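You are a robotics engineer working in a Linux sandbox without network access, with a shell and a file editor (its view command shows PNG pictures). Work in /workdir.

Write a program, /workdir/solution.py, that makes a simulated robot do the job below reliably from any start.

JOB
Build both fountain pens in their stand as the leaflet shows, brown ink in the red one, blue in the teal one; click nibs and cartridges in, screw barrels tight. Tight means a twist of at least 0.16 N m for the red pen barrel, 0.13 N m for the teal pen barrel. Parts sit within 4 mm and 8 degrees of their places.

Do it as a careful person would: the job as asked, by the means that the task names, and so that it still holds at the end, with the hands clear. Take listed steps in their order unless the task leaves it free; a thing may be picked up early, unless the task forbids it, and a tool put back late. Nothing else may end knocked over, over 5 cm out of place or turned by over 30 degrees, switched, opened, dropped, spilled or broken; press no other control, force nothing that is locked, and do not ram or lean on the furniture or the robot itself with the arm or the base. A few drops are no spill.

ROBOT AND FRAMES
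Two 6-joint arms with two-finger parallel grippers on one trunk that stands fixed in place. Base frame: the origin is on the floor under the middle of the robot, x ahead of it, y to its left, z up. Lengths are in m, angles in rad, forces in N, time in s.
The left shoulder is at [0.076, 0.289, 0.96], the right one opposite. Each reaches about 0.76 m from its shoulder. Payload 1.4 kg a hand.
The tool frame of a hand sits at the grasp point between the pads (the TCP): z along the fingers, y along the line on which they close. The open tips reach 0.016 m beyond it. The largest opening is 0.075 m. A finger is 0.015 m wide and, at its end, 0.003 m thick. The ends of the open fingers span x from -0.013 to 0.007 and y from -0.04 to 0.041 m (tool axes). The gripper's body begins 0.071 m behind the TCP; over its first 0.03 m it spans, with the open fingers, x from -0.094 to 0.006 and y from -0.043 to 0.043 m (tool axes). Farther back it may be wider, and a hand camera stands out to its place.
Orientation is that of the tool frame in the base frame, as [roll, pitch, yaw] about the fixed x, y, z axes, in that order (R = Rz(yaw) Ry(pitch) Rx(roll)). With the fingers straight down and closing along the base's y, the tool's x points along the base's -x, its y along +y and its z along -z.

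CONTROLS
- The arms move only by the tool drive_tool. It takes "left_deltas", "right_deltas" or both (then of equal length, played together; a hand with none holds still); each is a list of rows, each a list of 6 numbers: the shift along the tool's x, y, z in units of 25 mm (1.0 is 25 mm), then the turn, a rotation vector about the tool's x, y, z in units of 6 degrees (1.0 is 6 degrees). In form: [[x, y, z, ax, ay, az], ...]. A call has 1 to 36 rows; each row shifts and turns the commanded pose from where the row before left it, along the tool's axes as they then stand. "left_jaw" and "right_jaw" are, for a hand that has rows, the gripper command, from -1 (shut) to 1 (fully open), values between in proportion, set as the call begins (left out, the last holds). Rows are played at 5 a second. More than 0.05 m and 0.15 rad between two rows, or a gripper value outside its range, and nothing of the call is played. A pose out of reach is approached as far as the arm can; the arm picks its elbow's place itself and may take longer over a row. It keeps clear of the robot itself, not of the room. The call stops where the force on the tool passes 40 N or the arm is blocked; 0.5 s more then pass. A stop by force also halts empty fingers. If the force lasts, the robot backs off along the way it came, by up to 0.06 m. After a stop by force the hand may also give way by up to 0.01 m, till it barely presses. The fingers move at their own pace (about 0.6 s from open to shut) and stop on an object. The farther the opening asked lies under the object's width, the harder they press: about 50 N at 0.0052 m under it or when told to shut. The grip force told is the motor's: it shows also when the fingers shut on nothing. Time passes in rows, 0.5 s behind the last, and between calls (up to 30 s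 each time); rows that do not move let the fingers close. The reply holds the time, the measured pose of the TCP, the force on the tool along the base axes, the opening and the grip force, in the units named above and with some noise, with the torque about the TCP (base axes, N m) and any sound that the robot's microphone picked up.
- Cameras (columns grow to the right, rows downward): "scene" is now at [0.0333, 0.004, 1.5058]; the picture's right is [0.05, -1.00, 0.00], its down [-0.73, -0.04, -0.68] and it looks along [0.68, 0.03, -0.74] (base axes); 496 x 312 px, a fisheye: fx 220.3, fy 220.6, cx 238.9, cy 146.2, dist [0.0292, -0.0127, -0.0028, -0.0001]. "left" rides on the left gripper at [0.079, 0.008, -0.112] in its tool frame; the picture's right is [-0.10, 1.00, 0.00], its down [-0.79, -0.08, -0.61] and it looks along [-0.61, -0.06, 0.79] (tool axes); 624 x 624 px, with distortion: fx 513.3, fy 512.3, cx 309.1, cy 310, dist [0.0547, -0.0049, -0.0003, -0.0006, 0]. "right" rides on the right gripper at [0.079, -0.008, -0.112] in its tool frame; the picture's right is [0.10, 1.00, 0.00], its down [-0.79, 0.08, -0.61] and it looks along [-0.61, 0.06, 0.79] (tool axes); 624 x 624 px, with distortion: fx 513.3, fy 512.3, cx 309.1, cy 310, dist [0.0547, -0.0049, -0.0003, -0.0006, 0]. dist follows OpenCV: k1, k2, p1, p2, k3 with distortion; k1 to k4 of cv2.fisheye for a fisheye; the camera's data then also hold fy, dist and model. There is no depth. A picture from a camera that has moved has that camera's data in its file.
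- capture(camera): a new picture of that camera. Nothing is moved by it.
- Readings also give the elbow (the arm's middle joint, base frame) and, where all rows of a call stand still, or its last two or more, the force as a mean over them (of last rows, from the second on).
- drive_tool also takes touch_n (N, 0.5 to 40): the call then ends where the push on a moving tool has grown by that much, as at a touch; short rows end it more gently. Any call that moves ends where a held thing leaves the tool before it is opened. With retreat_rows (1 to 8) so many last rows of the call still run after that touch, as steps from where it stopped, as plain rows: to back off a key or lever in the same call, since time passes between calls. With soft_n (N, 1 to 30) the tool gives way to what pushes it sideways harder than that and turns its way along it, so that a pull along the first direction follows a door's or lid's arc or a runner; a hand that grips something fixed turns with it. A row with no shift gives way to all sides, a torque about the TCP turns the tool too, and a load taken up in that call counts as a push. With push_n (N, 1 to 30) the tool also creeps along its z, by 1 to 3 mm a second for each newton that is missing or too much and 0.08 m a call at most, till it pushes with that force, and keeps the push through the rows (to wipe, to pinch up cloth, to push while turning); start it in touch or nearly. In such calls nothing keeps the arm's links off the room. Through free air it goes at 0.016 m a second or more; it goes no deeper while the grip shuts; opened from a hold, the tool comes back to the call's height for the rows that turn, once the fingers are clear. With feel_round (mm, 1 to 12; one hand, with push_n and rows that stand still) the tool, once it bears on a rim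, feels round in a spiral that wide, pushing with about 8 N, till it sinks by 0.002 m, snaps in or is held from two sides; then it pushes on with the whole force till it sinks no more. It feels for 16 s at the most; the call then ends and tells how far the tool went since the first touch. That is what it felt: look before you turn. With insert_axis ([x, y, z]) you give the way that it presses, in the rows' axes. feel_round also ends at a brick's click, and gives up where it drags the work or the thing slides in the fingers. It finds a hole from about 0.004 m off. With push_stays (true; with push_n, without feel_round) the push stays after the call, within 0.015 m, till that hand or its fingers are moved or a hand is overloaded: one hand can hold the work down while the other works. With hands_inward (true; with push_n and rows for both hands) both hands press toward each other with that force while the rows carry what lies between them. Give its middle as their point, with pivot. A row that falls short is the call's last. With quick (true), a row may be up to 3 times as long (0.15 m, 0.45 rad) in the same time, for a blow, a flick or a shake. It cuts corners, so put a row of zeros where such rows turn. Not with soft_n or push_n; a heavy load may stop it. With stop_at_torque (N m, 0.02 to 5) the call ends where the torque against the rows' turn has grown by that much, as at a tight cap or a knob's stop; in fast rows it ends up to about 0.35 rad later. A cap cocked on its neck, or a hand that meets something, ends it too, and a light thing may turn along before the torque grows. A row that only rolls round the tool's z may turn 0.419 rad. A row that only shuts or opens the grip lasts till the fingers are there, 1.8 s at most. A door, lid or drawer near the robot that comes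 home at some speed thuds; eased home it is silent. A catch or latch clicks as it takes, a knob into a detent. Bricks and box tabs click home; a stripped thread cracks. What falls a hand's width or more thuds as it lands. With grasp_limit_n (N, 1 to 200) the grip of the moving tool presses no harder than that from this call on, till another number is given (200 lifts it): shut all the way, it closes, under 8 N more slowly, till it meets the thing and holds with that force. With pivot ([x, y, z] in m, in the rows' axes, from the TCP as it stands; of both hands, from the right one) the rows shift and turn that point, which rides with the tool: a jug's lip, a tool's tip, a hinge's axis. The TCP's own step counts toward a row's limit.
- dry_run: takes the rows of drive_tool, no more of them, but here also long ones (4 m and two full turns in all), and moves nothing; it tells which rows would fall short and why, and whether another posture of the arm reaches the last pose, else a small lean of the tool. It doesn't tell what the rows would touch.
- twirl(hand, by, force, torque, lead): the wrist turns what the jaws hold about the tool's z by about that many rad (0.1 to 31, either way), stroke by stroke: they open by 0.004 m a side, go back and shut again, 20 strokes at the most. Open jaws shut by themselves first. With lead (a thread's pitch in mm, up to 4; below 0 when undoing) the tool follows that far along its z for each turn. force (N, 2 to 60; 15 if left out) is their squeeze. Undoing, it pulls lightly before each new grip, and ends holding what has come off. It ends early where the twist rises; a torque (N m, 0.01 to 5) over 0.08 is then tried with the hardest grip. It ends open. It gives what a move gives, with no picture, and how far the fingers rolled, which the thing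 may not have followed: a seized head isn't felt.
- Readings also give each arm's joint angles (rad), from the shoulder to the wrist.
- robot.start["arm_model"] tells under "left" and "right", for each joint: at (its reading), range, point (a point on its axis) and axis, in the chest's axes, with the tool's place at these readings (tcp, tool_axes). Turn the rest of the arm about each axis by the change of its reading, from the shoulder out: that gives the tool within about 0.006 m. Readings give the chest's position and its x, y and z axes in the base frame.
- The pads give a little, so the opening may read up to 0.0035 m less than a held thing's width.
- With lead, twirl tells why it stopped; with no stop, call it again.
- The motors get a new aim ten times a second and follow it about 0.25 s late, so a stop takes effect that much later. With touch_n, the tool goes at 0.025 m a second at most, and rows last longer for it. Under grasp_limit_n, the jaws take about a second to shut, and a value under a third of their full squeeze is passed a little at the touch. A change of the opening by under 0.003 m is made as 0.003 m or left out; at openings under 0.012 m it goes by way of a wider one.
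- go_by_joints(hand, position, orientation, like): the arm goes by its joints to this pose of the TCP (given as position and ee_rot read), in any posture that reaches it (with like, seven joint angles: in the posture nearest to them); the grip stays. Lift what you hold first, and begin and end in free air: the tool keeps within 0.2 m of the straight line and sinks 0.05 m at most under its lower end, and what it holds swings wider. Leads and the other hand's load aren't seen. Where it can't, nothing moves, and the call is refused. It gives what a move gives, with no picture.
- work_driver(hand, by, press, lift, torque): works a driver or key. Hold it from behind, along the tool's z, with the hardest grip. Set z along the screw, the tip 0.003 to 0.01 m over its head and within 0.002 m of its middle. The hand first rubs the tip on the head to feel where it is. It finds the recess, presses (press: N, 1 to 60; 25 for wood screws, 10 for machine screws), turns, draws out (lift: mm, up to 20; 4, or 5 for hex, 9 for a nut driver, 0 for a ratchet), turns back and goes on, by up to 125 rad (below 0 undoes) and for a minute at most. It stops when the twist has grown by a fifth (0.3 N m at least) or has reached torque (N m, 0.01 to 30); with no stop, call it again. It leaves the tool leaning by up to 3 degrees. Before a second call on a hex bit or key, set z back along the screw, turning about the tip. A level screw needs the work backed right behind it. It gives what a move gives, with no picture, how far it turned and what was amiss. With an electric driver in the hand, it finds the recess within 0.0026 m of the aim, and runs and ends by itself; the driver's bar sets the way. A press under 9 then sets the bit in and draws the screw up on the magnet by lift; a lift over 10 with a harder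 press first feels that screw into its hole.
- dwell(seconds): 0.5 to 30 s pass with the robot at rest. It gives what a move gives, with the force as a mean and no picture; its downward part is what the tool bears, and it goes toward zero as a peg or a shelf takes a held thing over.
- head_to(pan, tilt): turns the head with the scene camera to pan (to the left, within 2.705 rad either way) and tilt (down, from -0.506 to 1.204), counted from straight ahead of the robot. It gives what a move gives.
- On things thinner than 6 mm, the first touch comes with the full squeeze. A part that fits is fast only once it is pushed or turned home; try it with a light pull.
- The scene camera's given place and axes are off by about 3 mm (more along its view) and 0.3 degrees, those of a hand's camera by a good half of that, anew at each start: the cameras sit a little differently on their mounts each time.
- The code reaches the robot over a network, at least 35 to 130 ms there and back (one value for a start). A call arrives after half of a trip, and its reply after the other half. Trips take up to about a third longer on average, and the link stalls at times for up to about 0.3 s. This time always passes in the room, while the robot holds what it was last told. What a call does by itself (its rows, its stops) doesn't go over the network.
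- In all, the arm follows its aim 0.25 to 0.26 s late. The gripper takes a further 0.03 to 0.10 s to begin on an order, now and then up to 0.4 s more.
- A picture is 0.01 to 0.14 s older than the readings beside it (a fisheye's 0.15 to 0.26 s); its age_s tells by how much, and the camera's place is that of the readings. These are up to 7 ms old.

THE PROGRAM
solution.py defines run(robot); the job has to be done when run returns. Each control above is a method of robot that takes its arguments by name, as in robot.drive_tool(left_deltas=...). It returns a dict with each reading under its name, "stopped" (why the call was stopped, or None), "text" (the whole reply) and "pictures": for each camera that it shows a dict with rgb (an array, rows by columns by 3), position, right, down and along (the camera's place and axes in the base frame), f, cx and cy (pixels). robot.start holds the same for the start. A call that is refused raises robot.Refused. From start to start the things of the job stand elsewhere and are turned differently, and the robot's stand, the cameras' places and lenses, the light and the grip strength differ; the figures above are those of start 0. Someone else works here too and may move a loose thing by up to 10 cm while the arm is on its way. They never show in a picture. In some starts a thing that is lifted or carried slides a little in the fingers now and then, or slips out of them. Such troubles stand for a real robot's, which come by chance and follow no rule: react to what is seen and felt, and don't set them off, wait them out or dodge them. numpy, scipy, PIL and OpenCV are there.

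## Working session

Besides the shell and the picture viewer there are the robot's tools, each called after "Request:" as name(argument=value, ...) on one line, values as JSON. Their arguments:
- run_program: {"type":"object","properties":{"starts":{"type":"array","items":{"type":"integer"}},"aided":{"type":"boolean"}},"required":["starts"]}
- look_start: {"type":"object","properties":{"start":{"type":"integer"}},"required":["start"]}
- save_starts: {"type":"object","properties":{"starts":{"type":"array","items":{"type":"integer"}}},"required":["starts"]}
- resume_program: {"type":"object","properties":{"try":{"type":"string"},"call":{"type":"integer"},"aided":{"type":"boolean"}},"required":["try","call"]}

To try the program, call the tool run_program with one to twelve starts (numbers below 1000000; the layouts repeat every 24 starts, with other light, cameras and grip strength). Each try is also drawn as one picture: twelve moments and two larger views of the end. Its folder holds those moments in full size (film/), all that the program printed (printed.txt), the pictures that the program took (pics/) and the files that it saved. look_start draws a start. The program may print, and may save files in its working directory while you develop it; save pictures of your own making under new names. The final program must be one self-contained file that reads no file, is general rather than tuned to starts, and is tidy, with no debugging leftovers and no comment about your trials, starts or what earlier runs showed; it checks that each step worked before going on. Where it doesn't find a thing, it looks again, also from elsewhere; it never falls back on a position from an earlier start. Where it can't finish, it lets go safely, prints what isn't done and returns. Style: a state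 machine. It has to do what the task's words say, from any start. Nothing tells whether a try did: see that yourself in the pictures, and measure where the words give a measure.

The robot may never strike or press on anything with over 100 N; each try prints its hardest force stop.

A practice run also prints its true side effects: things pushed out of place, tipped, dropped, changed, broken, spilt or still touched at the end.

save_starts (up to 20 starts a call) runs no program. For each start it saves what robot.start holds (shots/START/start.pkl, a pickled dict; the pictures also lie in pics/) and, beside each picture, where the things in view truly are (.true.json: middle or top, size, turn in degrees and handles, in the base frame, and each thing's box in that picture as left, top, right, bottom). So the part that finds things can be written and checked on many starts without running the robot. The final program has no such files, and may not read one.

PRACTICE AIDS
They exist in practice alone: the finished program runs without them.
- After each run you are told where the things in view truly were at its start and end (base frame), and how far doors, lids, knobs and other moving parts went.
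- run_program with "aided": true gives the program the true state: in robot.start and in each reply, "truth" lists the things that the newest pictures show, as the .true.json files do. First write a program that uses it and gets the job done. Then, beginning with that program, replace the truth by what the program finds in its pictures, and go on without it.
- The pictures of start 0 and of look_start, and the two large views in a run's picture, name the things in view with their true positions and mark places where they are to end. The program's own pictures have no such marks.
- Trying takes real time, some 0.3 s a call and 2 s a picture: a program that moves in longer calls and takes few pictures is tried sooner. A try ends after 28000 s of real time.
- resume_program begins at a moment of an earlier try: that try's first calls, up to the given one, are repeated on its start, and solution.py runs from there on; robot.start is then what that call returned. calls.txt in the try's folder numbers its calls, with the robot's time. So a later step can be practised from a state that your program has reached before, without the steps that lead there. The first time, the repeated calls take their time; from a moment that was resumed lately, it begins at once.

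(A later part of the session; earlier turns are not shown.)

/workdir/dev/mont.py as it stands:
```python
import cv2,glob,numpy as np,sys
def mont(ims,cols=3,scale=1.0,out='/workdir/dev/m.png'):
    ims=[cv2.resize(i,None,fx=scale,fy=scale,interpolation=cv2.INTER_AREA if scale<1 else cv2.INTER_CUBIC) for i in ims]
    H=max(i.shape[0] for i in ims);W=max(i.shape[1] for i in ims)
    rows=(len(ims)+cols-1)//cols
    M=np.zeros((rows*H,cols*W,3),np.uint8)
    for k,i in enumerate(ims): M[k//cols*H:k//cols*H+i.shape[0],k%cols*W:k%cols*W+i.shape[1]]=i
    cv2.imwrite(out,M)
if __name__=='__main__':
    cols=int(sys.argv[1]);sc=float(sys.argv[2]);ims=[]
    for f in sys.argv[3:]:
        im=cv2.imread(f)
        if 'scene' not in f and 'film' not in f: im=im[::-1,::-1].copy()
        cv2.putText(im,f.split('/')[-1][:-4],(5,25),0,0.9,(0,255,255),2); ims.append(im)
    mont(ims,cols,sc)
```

```bash
cd /workdir/dev; cat src/d_world.py
```

```text
# ---------------------------------------------------------------------------------------------
# The filter: where the things and the hands truly are
# ---------------------------------------------------------------------------------------------

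TABLE = 0.74
JOINT_PLAY = np.array([0.16, 0.12, 0.15, 0.25, 0.25, 0.35]) * DEG


class Thing:
    """A shape at a pose in its parent's frame: another thing, a hand, or the room (None)."""

    def __init__(self, name, shape, colour=None):
        self.name, self.shape, self.colour = name, shape, colour
        self.parent = self.local = self.slot = None
        self.pivot = np.zeros(3)


class ArmErrors:
    """Joint offsets, passing play, sag under gravity, backlash, and how the arm and its camera sit on their mounts."""

    OFFSET, PLAY, SAG, LASH, BASE, MOUNT = (slice(i, i + 6) for i in range(0, 36, 6))
    SIGMA = np.r_[np.array([1.0, 1.2, 1.3, 2.5, 2.5, 2.5]) * DEG, JOINT_PLAY,
                  np.array([0.01, 1.2, 1.5, 3.5, 3.5, 1]) * DEG, np.full(6, 0.2 * DEG),
                  np.array([0.4, 0.8, 0.01]) * DEG, np.array([13, 9, 7]) * MM, np.full(3, 0.2 * DEG), np.full(3, 2.2 * MM)]

    def __init__(self, hand, mount, slot):
        self.hand, self.mount, self.slot = hand, mount, slot
        self.values, self.base = np.zeros(len(self.SIGMA)), Pose()
        self.q = None
        self.lash = 0.0
        self.gap = 0.075
        self.mount_known = False

    def set(self, values):
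        turn, shift = values[self.BASE].reshape(2, 3)
        self.values, self.base = values, Pose().turned(rot_vec(turn), arm_base(self.hand)).shifted(shift)

    def effect(self, q):
        """The matrix that turns the error values into errors of the joint angles."""
        tool, points, axes = arm_chain(self.hand, q)
        lever = np.cross(axes, tool @ [-0.04, 0, -0.1] - points) @ -UP
        side = np.tanh(lever / 0.015)
        side[0] = self.lash
        return np.hstack([np.eye(6), np.eye(6), np.diag(lever), np.diag(side), np.zeros((6, 12))])

    def true_joints(self, q):
        return q + self.effect(q) @ self.values

    def tool(self, q):
        """Where the tool truly is at these joint readings."""
        return self.base @ forward(self.hand, self.true_joints(q))

    def twist(self, q):
        J = jacobian(self.hand, self.true_joints(q), self.base.inv().p)
        out = np.vstack([self.base.R @ J[3:], self.base.R @ J[:3]]) @ self.effect(q)
        out[:, self.BASE] = twist_about(np.eye(3), self.base @ arm_base(self.hand))
        return out

    def joints_at(self, tool):
        """The true joint angles at which the tool has this pose, or None."""
        return inverse(self.hand, self.base.inv() @ tool)

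    def read_joints(self, tool):
        """The joint readings at which the tool truly has this pose, or None."""
        true = self.joints_at(tool)
        if true is None:
            return None
        q = true - self.effect(true) @ self.values
        return true - self.effect(q) @ self.values


def twist_about(R, pivot):
    """Rows of spin, then of speed at the origin, for turns about the pivot and for shifts, along these axes."""
    return np.block([[R, np.zeros((3, 3))], [skew(pivot) @ R, R]])


class Edges:
    """Edge samples: pixel positions, normals, the colours expected on both sides, and derivatives."""

    FIELDS = ("uv", "normal", "inner", "outer", "owner", "motion", "point")

    def __init__(self, **fields):
        self.__dict__.update(fields)

    def where(self, keep):
        return Edges(**{name: getattr(self, name)[keep] for name in self.FIELDS})

    def __len__(self):
        return len(self.uv)


class World:
    def __init__(self, mounts):
        n = len(ArmErrors.SIGMA)
        self.arms = {hand: ArmErrors(hand, mounts[hand], slice(i * n, (i + 1) * n)) for i, hand in enumerate(HANDS)}
        self.cov = np.diag(np.tile(ArmErrors.SIGMA, 2) ** 2)
        self.things = []
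        self.scenery = []
        self.random = np.random.default_rng(0)
        for hand, arm in self.arms.items():
            # In the middle of their reach the fingertips are only some millimetres off.
            tool = Pose(tool_axes(0, 20 * DEG), [0.42, 0.17 * SIDE[hand], 0.87])
            twist = arm.twist(inverse(hand, tool))
            for row in twist[3:] - skew(tool.p) @ twist[:3]:
                self.measure(np.pad(row, (arm.slot.start, len(self.cov) - arm.slot.stop)), 0, 7 * MM)

    # Bookkeeping

    def put(self, thing, parent, local, turn, shift, pivot=0.0):
        """Sets a thing's pose afresh; its doubts are about the parent's axes, at a height on its own axis."""
        if thing.slot is None:
            thing.slot = slice(len(self.cov), len(self.cov) + 6)
            self.cov = np.pad(self.cov, (0, 6))
        if thing not in self.things:
            self.things.append(thing)
        thing.parent, thing.local, thing.pivot = parent, local, pivot * UP
        self.cov[thing.slot, :] = self.cov[:, thing.slot] = 0
        self.doubt(thing, turn, shift)

    def doubt(self, thing, turn, shift):
        self.cov[thing.slot, thing.slot] += np.diag(np.r_[turn * np.ones(3), shift * np.ones(3)] ** 2 + 1e-12)

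    def hand_over(self, thing, parent, pivot=None):
        """Gives a thing another parent, keeping its pose and what is known about it."""
        pose, frame = self.pose(thing), self.pose(parent)
        twist = self.twist(thing) - self.twist(parent)
        if pivot is not None:
            thing.pivot = pivot * UP
        change = np.eye(len(self.cov))
        change[thing.slot] = np.vstack([frame.R.T @ twist[:3],
                                        frame.R.T @ (twist[3:] - skew(pose @ thing.pivot) @ twist[:3])])
        self.cov = change @ self.cov @ change.T + 1e-14 * np.eye(len(self.cov))
        thing.parent, thing.local = parent, frame.inv() @ pose

    def constrain(self, thing, height, direction, value, sigma):
        """Tells the filter where a point of a thing's axis lies along a direction of its parent."""
        point = thing.local.along(height)
        h = np.zeros(len(self.cov))
        h[thing.slot] = np.r_[np.cross(point - thing.local @ thing.pivot, direction), direction]
        self.measure(h, value - point @ direction, sigma)

    def measure(self, h, surprise, sigma):
        gain = self.cov @ h / (h @ self.cov @ h + sigma ** 2)
        self.cov = self.cov - np.outer(gain, h @ self.cov)
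        self.correct(gain * surprise)

    def forget(self, thing):
        if thing in self.things:
            self.things.remove(thing)
        thing.parent = thing.local = None

    def children(self, parent):
        return [thing for thing in self.things if thing.parent is parent]

    def family(self, thing):
        return [thing] + [member for child in self.children(thing) for member in self.family(child)]

    def joints_read(self, hand, q):
        """Takes in new joint readings; the play is drawn anew as the joints travel."""
        arm = self.arms[hand]
        if arm.q is not None:
            travel = q - arm.q
            arm.lash = np.clip(arm.lash - travel[0] / (0.15 * DEG), -1, 1)
            self.shake(hand, np.abs(travel) / (6 * DEG) + norm(travel) / (40 * DEG))
        arm.q = q

    def shake(self, hand, amount):
        arm = self.arms[hand]
        keep = np.exp(-amount * np.ones(6))
        index = arm.slot.start + np.arange(6, 12)
        arm.values[arm.PLAY] *= keep
        self.cov[index, :] *= keep[:, None]
        self.cov[:, index] *= keep
        self.cov[index, index] += JOINT_PLAY ** 2 * (1 - keep ** 2)

    def correct(self, delta):
        for arm in self.arms.values():
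            arm.set(arm.values + delta[arm.slot])
        for thing in self.things:
            d = delta[thing.slot]
            thing.local = thing.local.turned(rot_vec(d[:3]), thing.local @ thing.pivot).shifted(d[3:])

    def snapshot(self):
        return ([arm.values.copy() for arm in self.arms.values()],
                [(thing, thing.local) for thing in self.things], self.cov.copy())

    def restore(self, snapshot):
        values, locals_, cov = snapshot
        self.cov = np.pad(cov, (0, len(self.cov) - len(cov)))
        for arm, value in zip(self.arms.values(), values):
            arm.set(value.copy())
        for thing, local in locals_:
            thing.local = local

    # Poses, and how they change with the filter's values: rows of spin, then speed at the origin

    def tool(self, hand):
        return self.arms[hand].tool(self.arms[hand].q)

    def pose(self, frame):
        if frame is None:
            return Pose()
        if isinstance(frame, str):
            return self.tool(frame)
        return self.pose(frame.parent) @ frame.local

    def twist(self, frame):
        if frame is None:
            return np.zeros((6, len(self.cov)))
        if isinstance(frame, str):
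            arm = self.arms[frame]
            out = np.zeros((6, len(self.cov)))
            out[:, arm.slot] = arm.twist(arm.q)
            return out
        out = self.twist(frame.parent)
        out[:, frame.slot] = twist_about(self.pose(frame.parent).R, self.pose(frame) @ frame.pivot)
        return out

    def eye(self, view):
        """The true pose of a picture's camera."""
        if view.camera == "scene":
            return view.given
        arm = self.arms[view.camera]
        turn, shift = arm.values[arm.MOUNT].reshape(2, 3)
        return self.tool(view.camera) @ Pose(rot_vec(turn), shift) @ arm.mount

    def eye_twist(self, view):
        arm = self.arms[view.camera]
        out, tool = self.twist(view.camera), self.tool(view.camera)
        out[:, arm.slot][:, arm.MOUNT] = twist_about(tool.R, tool.p)
        return out

    def spread(self, frame, other, point):
        """Covariance of a point of one frame against another frame."""
        twist = self.twist(frame) - self.twist(other)
        J = twist[3:] - skew(point) @ twist[:3]
        return J @ self.cov @ J.T

    # Seeing

    def solids(self, camera, without=None):
        solids = [(thing.shape, self.pose(thing)) for thing in self.things] + self.scenery
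        for hand, arm in self.arms.items():
            if hand != without:
                solids += hand_solids(self.tool(hand), arm.gap, with_camera=hand != camera)
        return solids

    def sight_fingers(self, view):
        """Finds a hand camera's shift on its mount from the outline of the open fingers."""
        arm = self.arms[view.camera]
        if arm.mount_known or arm.gap < 0.05:
            return
        sides = np.diff(FINGER_OUTLINE, axis=0)
        points = np.vstack([FINGER_OUTLINE[:-1] + (i + 0.5) / 12 * sides for i in range(12)]) + arm.gap / 2 * EY
        ahead = points + 0.01 * np.tile(sides, (12, 1))
        points, ahead = (arm.mount.inv() @ np.vstack([p, p * [1, -1, 1]]) for p in (points, ahead))
        outward = unit(view.pixels(ahead) - view.pixels(points)) @ [[0, -1], [1, 0]]
        outward[len(outward) // 2:] *= -1
        brightness = np.log(view.image.sum(2) + 30)
        shift = np.zeros(3)
        for reach, step, count in ((2.5, 0.7, 7), (1.2, 0.25, 3), (0.8, 0.1, 3)):
            grid = np.array(list(itertools.product(range(-count, count + 1), repeat=3)))
            tries = shift + grid * step * MM * [1, 1, 2]
            uv = view.pixels(points - tries[:, None])
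            contrast = np.tanh(bilinear(brightness, uv + reach * outward) - bilinear(brightness, uv - reach * outward))
            best = contrast.mean(1).argmax()
            shift = tries[best]
        arm.mount_known = (contrast[best] > 0.08).reshape(2, -1).mean(1).min() > 0.7
        if arm.mount_known:
            for direction, value, sigma in zip(arm.mount.R.T, shift, (0.2, 0.3, 0.5)):
                h = np.zeros(len(self.cov))
                h[arm.slot][arm.MOUNT][3:] = direction
                self.measure(h, value - direction @ arm.values[arm.MOUNT][3:], sigma * MM)

    def edges(self, view, things):
        """The edges of these things that the picture should show."""
        eye, eye_twist = self.eye(view), self.eye_twist(view)
        parts = []
        for thing in things:
            pose = eye.inv() @ self.pose(thing)
            distance = norm(pose @ thing.shape.centre)
            spacing = 3.3 if isinstance(thing.shape, Lathe) else 5
            points, tangents = thing.shape.edges(pose.inv().p, spacing * distance / view.focal[0])
            parts.append((pose @ points, tangents @ pose.R.T, np.full(len(points), self.things.index(thing))))
        points, tangents, owner = (np.concatenate(column) for column in zip(*parts))
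        uv = view.pixels(points)
        seen = view.inside(uv, 4) & (points[:, 2] > 0.03)
        points, tangents, owner, uv = points[seen], tangents[seen], owner[seen], uv[seen]
        normal = unit(view.pixels(points + 1e-5 * tangents) - uv) @ [[0, 1], [-1, 0]]
        inner = outer = np.zeros(0, int)
        keep = np.zeros(0, bool)
        if len(uv):
            probes = uv + EDGE_REACH * np.array([-1, 1, -0.12, 0.12, -3, 3])[:, None, None] * normal
            found = cast_all(self.solids(view.camera), eye.p, view.rays(probes) @ eye.R.T)
            depth, colour, index = (a.reshape(6, -1) for a in found)
            own = (index[2:4] == owner) & (np.abs(depth[2:4] - norm(points)) < 2.5 * MM + 0.008 * norm(points))
            first = own[0] & ((depth[0] <= depth[1]) | ~own[1])
            inner, outer = np.where(first, colour[0], colour[1]), np.where(first, colour[1], colour[0])
            normal = np.where(first[:, None], normal, -normal)
            blocked = ((colour == HIDDEN) & (depth < norm(points) + 3 * MM)).any(0)
            keep = own.any(0) & ~blocked & (inner >= 0) & (inner != outer)
            keep &= (colour[0] == colour[2]) & (colour[1] == colour[3]) & (depth.min(0) > norm(points) - 0.03)
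        slope = np.stack([view.pixels(points + 1e-6 * e) - uv for e in np.eye(3)], -1) / 1e-6 @ eye.R.T
        points = eye @ points
        motion = np.concatenate([np.cross(points[:, None], slope), slope], -1)
        edges = Edges(uv=uv, normal=normal, inner=inner, outer=outer, owner=owner, motion=motion, point=points)
        edges = edges.where(keep)
        twists = {i: self.twist(self.things[i]) - eye_twist for i in np.unique(edges.owner)}
        motion = np.zeros((len(edges), 2, len(self.cov)))
        for i, twist in twists.items():
            motion[edges.owner == i] = edges.motion[edges.owner == i] @ twist
        edges.motion = motion
        return edges

    def doubt_in_pixels(self, edges):
        some = edges.motion[::max(1, len(edges) // 20)].reshape(-1, len(self.cov))
        return np.sqrt(((some @ self.cov) * some).sum(1).max())

    def search(self, view, edges):
        """The change of the filter's values, within their doubt, that best lays the edges on their colours."""
        edges = edges.where(slice(None, None, max(1, len(edges) // 160)))
        root = np.linalg.cholesky(self.cov + 1e-16 * np.eye(len(self.cov)))
        moves, sizes, ways = np.linalg.svd(edges.motion.reshape(-1, len(root)) @ root, full_matrices=False)
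        k = int(np.clip((sizes / np.sqrt(len(edges)) > 0.7).sum(), 2, 7))
        moves = moves[:, :k] * sizes[:k]
        mean, cov = np.zeros(k), 1.8 * np.eye(k)
        for turn in range(11):
            tries = self.random.multivariate_normal(mean, cov, 1200 if turn == 0 else 300)
            wander = np.sqrt(((moves @ cov) * moves).sum(1).mean())
            blur = 8 if wander > 25 else 4 if wander > 8 else 2 if wander > 3 else 1
            uv = edges.uv + (tries @ moves.T).reshape(len(tries), -1, 2)
            score = (view.edge_score(edges, uv, max(EDGE_REACH, 1.2 * blur), blur) * view.inside(uv, 0)).mean(1)
            best = tries[np.argsort(0.002 * (tries ** 2).sum(1) - score)[:20]]
            mean, cov = best.mean(0), 0.75 * np.cov(best.T) + 0.25 * cov
        return root @ ways[:k].T @ mean

    def refine(self, view, things, delta, widths):
        """Iterated Kalman update on the things' edges, begun `delta` away from the prior."""
        self.correct(delta)
        n = len(self.cov)
        root = np.linalg.cholesky(self.cov + 1e-16 * np.eye(n))
        normal_matrix = None
        for width in widths:
            edges = self.edges(view, things)
            if len(edges) < 6:
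                break
            shift, found = view.find_edges(edges, width)
            owners, group, counts = np.unique(edges.owner, return_inverse=True, return_counts=True)
            H = np.einsum("ik,ikj->ij", edges.normal, edges.motion)
            # Besides, each thing's edges may be a little too wide, and shifted, in each picture.
            member = np.eye(len(owners))[group]
            A = np.hstack([H @ root, 0.3 * member, 0.1 * member * edges.normal[:, :1], 0.1 * member * edges.normal[:, 1:]])
            target = shift + H @ delta
            precision = found / (0.45 ** 2 * np.maximum(1, counts[group] / 50))
            miss = shift
            for _ in range(4):
                weight = precision / (1 + (miss / max(0.6, width / 4)) ** 2) ** 2
                normal_matrix = A.T @ (A * weight[:, None]) + np.eye(A.shape[1])
                solution = np.linalg.solve(normal_matrix, A.T @ (weight * target))
                miss = target - A @ solution
            self.correct(root @ solution[:n] - delta)
            delta = root @ solution[:n]
        if normal_matrix is None:
            return self.cov
        return root @ np.linalg.inv(normal_matrix)[:n, :n] @ root.T

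    def agreement(self, view, things):
        """For each thing: how many of its edge samples should show, and what share of them does."""
        edges = self.edges(view, things)
        shift, found = view.find_edges(edges, 2.0) if len(edges) else (np.zeros(0), np.zeros(0, bool))
        good = found & (np.abs(shift) < 1.3)
        result = {}
        for thing in things:
            these = edges.owner == self.things.index(thing)
            result[thing] = (int(these.sum()), float(good[these].mean()) if these.any() else 0.0)
        return result

    def observe(self, view):
        """Fits all things to a hand's picture. Gives, for each that should show, whether it does."""
        before = self.snapshot()
        prior = self.cov
        counts = np.bincount(self.edges(view, self.things).owner, minlength=len(self.things))
        order = sorted(self.things, key=lambda thing: -counts[self.things.index(thing)])
        accepted, seen = [], {}
        for thing in order:
            if counts[self.things.index(thing)] < 8:
                continue
            edges = self.edges(view, [thing])
            if len(edges) < 14:
                continue
            seen[thing] = self.fit(view, thing, edges)
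            if seen[thing]:
                accepted.append(thing)
        if accepted:
            delta = self.change_since(before)
            self.restore(before)
            self.cov = prior
            self.cov = self.refine(view, accepted, delta, (2.5, 2))
        return seen

    def fit(self, view, thing, edges):
        """Fits one thing: first where it is expected, then by a search within its doubt."""
        start = self.snapshot()
        doubt = self.doubt_in_pixels(edges)
        best = (0.0, None)
        for attempt in range(3):
            if attempt == 0 and doubt > 12:
                continue
            delta = self.search(view, edges) if attempt else np.zeros(len(self.cov))
            self.cov = self.refine(view, [thing], delta, (6, 4, 2.5) if doubt > 1.5 else (3, 2))
            count, share = self.agreement(view, [thing])[thing]
            share *= min(1, count / (0.6 * len(edges)))
            if share > best[0]:
                best = (share, self.snapshot())
            self.restore(start)
            if share > 0.72 or doubt < 2:
                break
        thing.share = best[0]
        # What lies in the shade between a camera's own fingers is easily mistaken.
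        if best[0] < (0.66 if thing.parent == view.camera else 0.5):
            return False
        self.restore(best[1])
        return True

    def refit(self, view, thing):
        edges = self.edges(view, [thing])
        return len(edges) >= 14 and self.fit(view, thing, edges)

    def adopt(self, view, thing, pose, turn, shift):
        """Takes in a thing that was just spotted at about this pose; False if its edges don't bear that out."""
        start = self.snapshot()
        self.put(thing, None, pose, turn, shift, thing.shape.centre[2])
        if self.refit(view, thing):
            return True
        self.forget(thing)
        self.restore(start)
        return False

    def change_since(self, snapshot):
        delta = np.zeros(len(self.cov))
        for arm, value in zip(self.arms.values(), snapshot[0]):
            delta[arm.slot] = arm.values - value
        for thing, local in snapshot[1]:
            delta[thing.slot] = np.r_[vec_of(thing.local.R @ local.R.T), thing.local @ thing.pivot - local @ thing.pivot]
        return delta
```

View /workdir/dev/m.png

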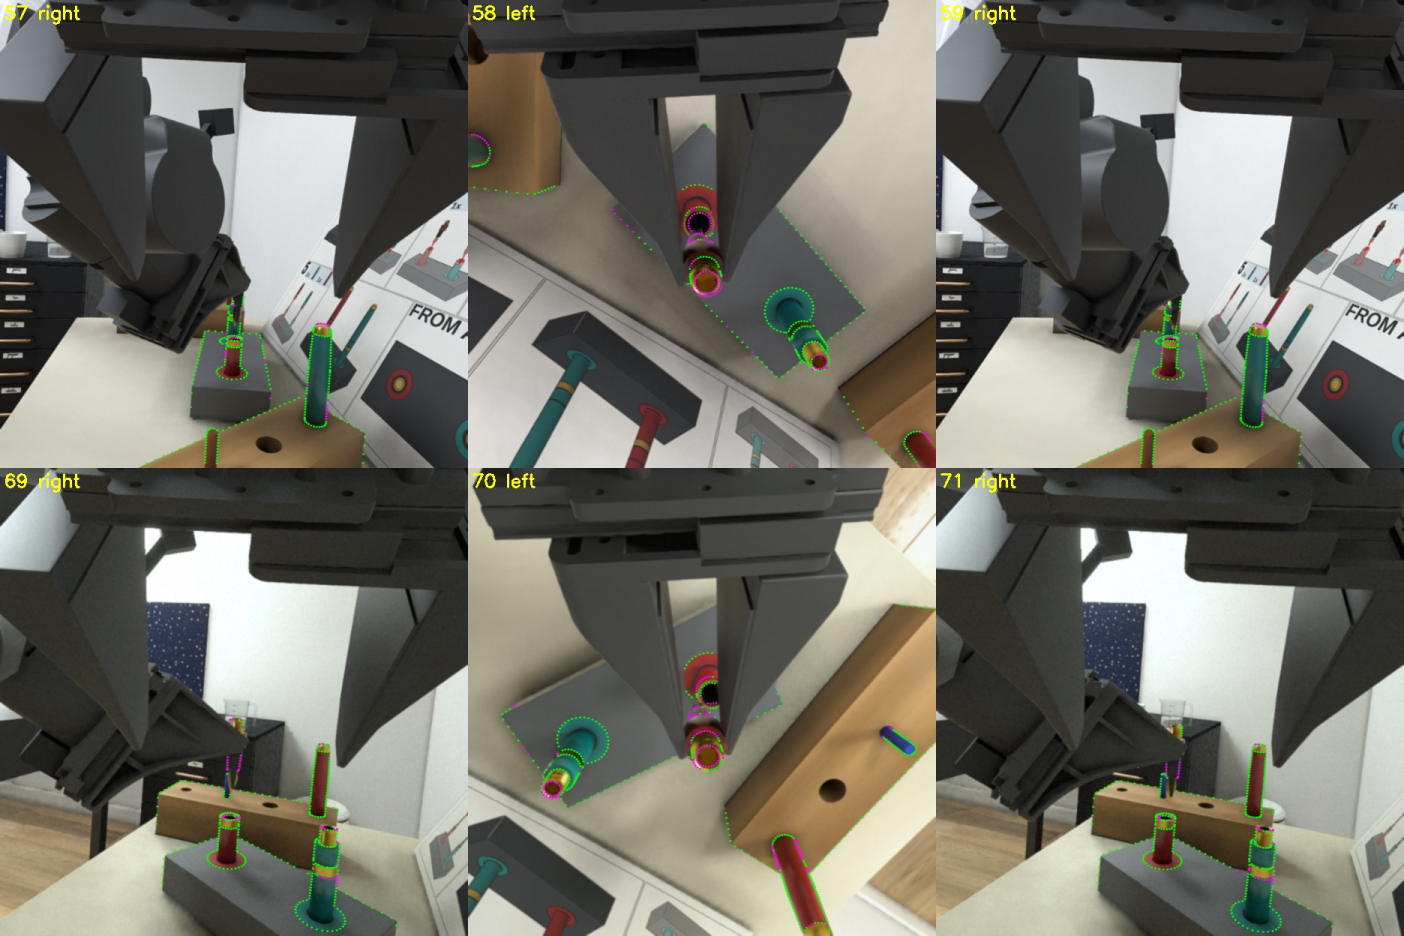

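```bash
cd /workdir/dev; cat zz.py | head -30; python3 zz.py "red nib section" 25 35 4 o 029_start17:57,59 029_start7:69,71 029_start17:56,58 029_start7:68,70
```

```text
"""zz.py RUN name height half n,n.. [cols] [own] : zoom on a part's place (or on the part itself), with the model's outline"""
import sys
from st import *
from mont import mont
def zoom(run,name,h,half,n,own=False,draw=False,S=300):
    w,b,v=state(run,n); p=b.N[name]
    if draw: w.observe(v)
    c=(w.pose(p) if own else p.place(w)).along(h); e=w.eye(v); q=e.inv()@c; uv=v.pixels(q[None])[0]; r=half*v.focal[0]/q[2]
    im=np.clip(v.image[:,:,::-1],0,255).astype(np.uint8)
    up=v.pixels((e.inv()@(c+0.01*UP))[None])[0]-uv; a=np.arctan2(up[0],-up[1])
    k=S/(2*r); M=cv2.getRotationMatrix2D(tuple(map(float,uv)),np.degrees(a),k); M[:,2]+=S/2-uv
    o=cv2.warpAffine(im,M,(S,S),flags=cv2.INTER_CUBIC); o=np.clip(o*1.3,0,255).astype(np.uint8)
    if draw:
        for u in w.edges(v,w.things).uv@M[:,:2].T+M[:,2]: cv2.circle(o,tuple(np.round(u*8).astype(int)),8,(0,255,0),-1,cv2.LINE_AA,3)
    cv2.putText(o,'%d %s'%(n,v.camera[0]),(3,15),0,.5,(255,0,255),1); return o
if __name__=='__main__':
    ims=[]; name,h,half=sys.argv[1],float(sys.argv[2])*MM,float(sys.argv[3])*MM; cols=int(sys.argv[4]); fl=sys.argv[5]
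    for a in sys.argv[6:]:
        run,ns=a.split(':'); run=os.path.basename(glob.glob(f'/workdir/runs/{run}')[0])
        ims+=[zoom(run,name,h,half,int(n),'o' in fl,'d' in fl) for n in ns.split(',')]
    mont(ims,cols,1.0)
```

```bash
cd /workdir/dev; cat src/c_vision.py; cat src/b2_parts.py
```

```text
# ---------------------------------------------------------------------------------------------
# Pictures
# ---------------------------------------------------------------------------------------------

# For each colour its weight, mean and spread over log(R/G), log(B/G) and the log of the brightness against
# that of the picture's bright parts. In the head's coarse pictures small things blend with what is behind them.
HAND_COLOURS = {
    RED: (1.0, (1.00, -0.05, -0.45), (0.25, 0.13, 0.40)),
    TEAL: (1.0, (-0.80, -0.02, -0.55), (0.30, 0.10, 0.40)),
    BLUE: (1.0, (-0.25, 0.80, -0.40), (0.18, 0.28, 0.40)),
    BROWN: (0.5, (0.54, -0.52, -0.65), (0.09, 0.15, 0.30)),
    GOLD: (0.6, (0.24, -0.95, -0.40), (0.09, 0.25, 0.45)),
    WOOD: (1.0, (0.25, -0.41, -0.33), (0.07, 0.10, 0.35)),
    GREY: (1.0, (-0.01, 0.02, -0.70), (0.06, 0.08, 0.22)),
    BLACK: (1.3, (0.01, 0.00, -1.55), (0.09, 0.11, 0.42)),
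    PALE: (2.0, (0.02, -0.08, -0.08), (0.05, 0.08, 0.19)),
}
HEAD_COLOURS = {
    RED: (1.0, (0.68, -0.18, -0.55), (0.18, 0.15, 0.25)),
    TEAL: (1.0, (-0.40, -0.10, -0.62), (0.16, 0.09, 0.25)),
    BLUE: (0.3, (0.16, 0.15, -0.72), (0.09, 0.13, 0.20)),
    BROWN: (0.1, (0.38, -0.56, -0.60), (0.06, 0.09, 0.14)),
    GOLD: (0.1, (0.11, -0.42, -0.42), (0.07, 0.12, 0.20)),
    WOOD: (1.0, (0.25, -0.42, -0.36), (0.06, 0.08, 0.25)),
    GREY: (1.0, (-0.01, -0.01, -0.78), (0.05, 0.07, 0.20)),
    BLACK: (1.0, (0.03, -0.10, -1.35), (0.12, 0.13, 0.35)),
    PALE: (2.0, (0.03, -0.10, -0.10), (0.05, 0.08, 0.19)),
}
EDGE_REACH = 2.5


def bilinear(image, uv):
    """The image at pixel positions of any shape; the border is repeated."""
    flat = uv.reshape(-1, 2).astype(np.float32)
    padded = np.zeros((-(-len(flat) // 1024) * 1024 + 1024, 2), np.float32)
    padded[:len(flat)] = flat
    out = cv2.remap(image, padded.reshape(-1, 1024, 2), None, cv2.INTER_LINEAR, borderMode=cv2.BORDER_REPLICATE)
    return out.reshape(len(padded), -1)[:len(flat)].reshape(uv.shape[:-1] + image.shape[2:])


class View:
    """A picture, its lens, and for each pixel how likely it shows each colour."""

    def __init__(self, camera, picture):
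        self.camera = camera
        self.fisheye = picture.get("model") == "fisheye"
        self.image = cv2.GaussianBlur(picture["rgb"].astype(np.float32), (0, 0), 0.4 if self.fisheye else 0.7)
        self.size = np.array(self.image.shape[1::-1])
        axes = np.array([picture["right"], picture["down"], picture["along"]], float).T
        self.given = Pose(Rotation.from_matrix(axes).as_matrix(), picture["position"])
        self.focal = np.array([picture["f"], picture.get("fy", picture["f"])], float)
        self.middle = np.array([picture["cx"], picture["cy"]], float)
        self.dist = np.array(picture["dist"], float)
        self.features = self.colour_features()
        self.likely = self.classify()
        self.blurred = {}

    def colour_features(self):
        log = np.log(self.image + 10)
        bright = log.max(2)
        rg, bg = log[..., 0] - log[..., 1], log[..., 2] - log[..., 1]
        plain = (np.abs(rg) < 0.2) & (np.abs(bg + 0.05) < 0.27)
        level = np.percentile(bright[plain], 88) if plain.any() else bright.max()
        pale = plain & (bright > level - 0.3)
        cast = (np.median(rg[pale]) - 0.02, np.median(bg[pale]) + 0.06) if pale.any() else (0, 0)
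        return np.dstack([rg - cast[0], bg - cast[1], bright - level]).astype(np.float32)

    def classify(self):
        likely = np.zeros((PALE + 1,) + self.image.shape[:2], np.float32)
        planes = cv2.split(self.features)
        for colour, (weight, mean, spread) in (HEAD_COLOURS if self.fisheye else HAND_COLOURS).items():
            square = sum(((plane - np.float32(m)) / np.float32(s)) ** 2 for plane, m, s in zip(planes, mean, spread))
            likely[colour] = np.float32(weight / np.prod(spread)) / (1 + square / 8) ** 5
        return likely / likely.sum(0)

    def colour_map(self, colour, blur=0):
        if blur and (colour, blur) not in self.blurred:
            self.blurred[colour, blur] = cv2.GaussianBlur(self.likely[colour], (0, 0), blur)
        return self.blurred[colour, blur] if blur else self.likely[colour]

    def shows(self, colours, uv, blur=0):
        """How likely each pixel shows its colour; the colours go with the last index but one of uv."""
        out = np.zeros(uv.shape[:-1], np.float32)
        for colour in np.unique(colours[colours >= 0]):
            these = colours == colour
            out[..., these] = bilinear(self.colour_map(colour, blur), uv[..., these, :])
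        return out

    def pixels(self, points):
        """Pixel positions of points in the camera's frame."""
        z = np.maximum(points[..., 2], 1e-3)
        x, y, k = points[..., 0] / z, points[..., 1] / z, self.dist
        r2 = x * x + y * y
        if self.fisheye:
            r = np.sqrt(r2) + 1e-12
            t = np.arctan(r)
            gain = t * (1 + t ** 2 * (k[0] + t ** 2 * (k[1] + t ** 2 * (k[2] + t ** 2 * k[3])))) / r
            u, v = x * gain, y * gain
        else:
            r2 = np.minimum(r2, 2)
            gain = 1 + r2 * (k[0] + r2 * (k[1] + r2 * k[4]))
            u = x * gain + 2 * k[2] * x * y + k[3] * (r2 + 2 * x * x)
            v = y * gain + 2 * k[3] * x * y + k[2] * (r2 + 2 * y * y)
        return np.stack([u, v], -1) * self.focal + self.middle

    def rays(self, uv):
        """Directions, in the camera's frame, of pixel positions."""
        K = np.array([[self.focal[0], 0, self.middle[0]], [0, self.focal[1], self.middle[1]], [0, 0, 1]])
        undistort = cv2.fisheye.undistortPoints if self.fisheye else cv2.undistortPoints
        xy = undistort(np.asarray(uv, float).reshape(-1, 1, 2), K, self.dist).reshape(-1, 2)
        return unit(np.c_[xy, np.ones(len(xy))])

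    def inside(self, uv, border=3):
        return ((uv > border) & (uv < self.size - 1 - border)).all(-1)

    def edge_score(self, edges, uv, reach, blur=0):
        """From -1 to 1: how well the colours on both sides of each edge are the expected ones."""
        before, behind = uv - reach * edges.normal, uv + reach * edges.normal
        inner = self.shows(edges.inner, before, blur) - self.shows(edges.inner, behind, blur)
        outer = self.shows(edges.outer, behind, blur) - self.shows(edges.outer, before, blur)
        return np.where(edges.outer >= 0, (inner + outer) / 2, inner)

    def find_edges(self, edges, width):
        """How far along its normal each edge lies in the picture, and whether it was found."""
        offsets = np.arange(-width - 0.5, width + 0.6, 0.5)
        uv = edges.uv + offsets[:, None, None] * edges.normal
        step = norm(bilinear(self.image, uv + 0.75 * edges.normal) - bilinear(self.image, uv - 0.75 * edges.normal))
        fits = self.edge_score(edges, uv, EDGE_REACH)
        peak = (step[1:-1] >= step[:-2]) & (step[1:-1] >= step[2:])
        worth = peak * np.sqrt(step[1:-1]) * (fits[1:-1] + 0.1) * (1 - 0.4 * (offsets[1:-1, None] / width) ** 2)
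        i, k = worth.argmax(0) + 1, np.arange(len(edges.uv))
        a, b, c = step[i - 1, k], step[i, k], step[i + 1, k]
        shift = offsets[i] + 0.25 * np.clip((a - c) / np.minimum(a - 2 * b + c, -1e-6), -2, 2)
        return shift, (worth.max(0) > 0) & (fits[i, k] > 0.12) & (b > 6)


def cap_shape(colour):
    return Lathe([(0, 0, colour), (7, 0, colour), (8, 1, colour), (8, 53, colour), (8, 60, GOLD),
                  (7.2, 60, GOLD), (5.9, 58.5, GOLD), (5.9, 15, BLACK), (0, 15, BLACK)])


def nib_shape(colour):
    return Lathe([(0, 0, HIDDEN), (3, 6, HIDDEN), (3.6, 21, HIDDEN), (4.8, 21, BLACK), (5.6, 39, BLACK),
                  (7.8, 39, colour), (7.8, 51.5, colour), (5.3, 51.5, colour), (5.3, 62, GOLD), (4, 62, GOLD),
                  (4, 50, BROWN), (0, 50, BROWN)])


def cartridge_shape(colour):
    return Lathe([(0, 0, colour), (2, 0, colour), (2.3, 3.2, colour), (3.5, 4.2, colour), (3.5, 37.5, colour),
                  (3, 38, colour), (0, 38, colour)])


def barrel_shape(colour):
    return Lathe([(0, 40, BLACK), (6, 40, BLACK), (6, 0, BLACK), (8, 0, colour), (8, 40, colour),
                  (6.7, 68, colour), (6.3, 70.5, GOLD), (4.5, 74, GOLD), (0, 74, GOLD)])


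SOCKET_X = {RED: 45 * MM, TEAL: -45 * MM}
STAND = Block((160, 75, 32), GREY, [(45, 16, RED), (45, 8.4, BLACK), (-45, 16, TEAL), (-45, 8.4, BLACK)])
HOLDER = Block((190, 60, 46), WOOD, [])
PEG = Lathe([(0, 0, HIDDEN), (5, 0, HIDDEN), (5, 20, HIDDEN), (0, 20, HIDDEN)])
LEAFLET = Convex([(x * MM, y * MM, z * MM) for y in (-210, 210)
                  for x, z in ((-97, 0), (-97, 4), (54, 265), (97, 0))])


def mirrored(corners, sign):
    return np.array(corners, float) * [MM, sign * MM, MM]


# A finger's pieces lie on the +y side of its pad; the other finger is their mirror image.
FINGER_PIECES = (
    [(7, 0, 16), (7, 2.8, 16), (-5, 0, 16), (-5, 2.8, 16),
     (7.5, 0, -13), (7.5, 8, -13), (-29, 0, -13), (-29, 8, -13)],
    [(7.5, 0, -13), (7.5, 8, -13), (-29, 0, -13), (-29, 8, -13),
     (8, 3, -42), (8, 20, -42), (-61, 3, -42), (-61, 20, -42)],
    [(8, 3, -42), (8, 20, -42), (-61, 3, -42), (-61, 20, -42), (-94, 4, -53), (-94, 24, -53),
     (8, 4, -68), (8, 28, -68), (-94, 4, -68), (-94, 24, -68)],
)
FINGER_OUTLINE = np.array([(-21.4, 0, -5), (-4.8, 0, 15.2), (6.5, 2.1, 17), (6.5, 7.9, -12.6), (6.5, 16, -32)]) * MM
FINGERS = {sign: [Convex(mirrored(piece, sign)) for piece in FINGER_PIECES] for sign in (1, -1)}
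PALM = [Convex(box_corners((-94, 9), (-44, 44), (-88, -62)) * MM),
        Convex(box_corners((-92, -15), (-30, 30), (-200, -88)) * MM)]
CAMERA_BODY = [Convex(Pose(rot_y(-38 * DEG), (87, 0, -122)) @ box_corners((-13, 13), (-21, 21), (-13, 13)) * MM),
               Convex(box_corners((-15, 75), (-14, 14), (-128, -114)) * MM)]


def hand_solids(tool, gap, with_camera=True):
    solids = [(piece, tool @ Pose(p=(0, sign * gap / 2, 0))) for sign in (1, -1) for piece in FINGERS[sign]]
    return solids + [(piece, tool) for piece in PALM + (CAMERA_BODY if with_camera else [])]


def cast_all(solids, eye, rays):
    """Distance, colour and index of the first solid that each ray meets."""
    depth = np.full(len(rays), np.inf)
    colour = np.full(len(rays), UNKNOWN)
    index = np.full(len(rays), -1)
    for i, (shape, pose) in enumerate(solids):
        centre = pose @ shape.centre - eye
        near = np.flatnonzero(centre @ centre - (rays @ centre) ** 2 < shape.bound ** 2)
        if len(near):
            t, c = shape.cast(pose.inv() @ eye, rays[near] @ pose.R)
            first = t < depth[near]
            near = near[first]
            depth[near], colour[near], index[near] = t[first], c[first], i
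    return depth, colour, index
```

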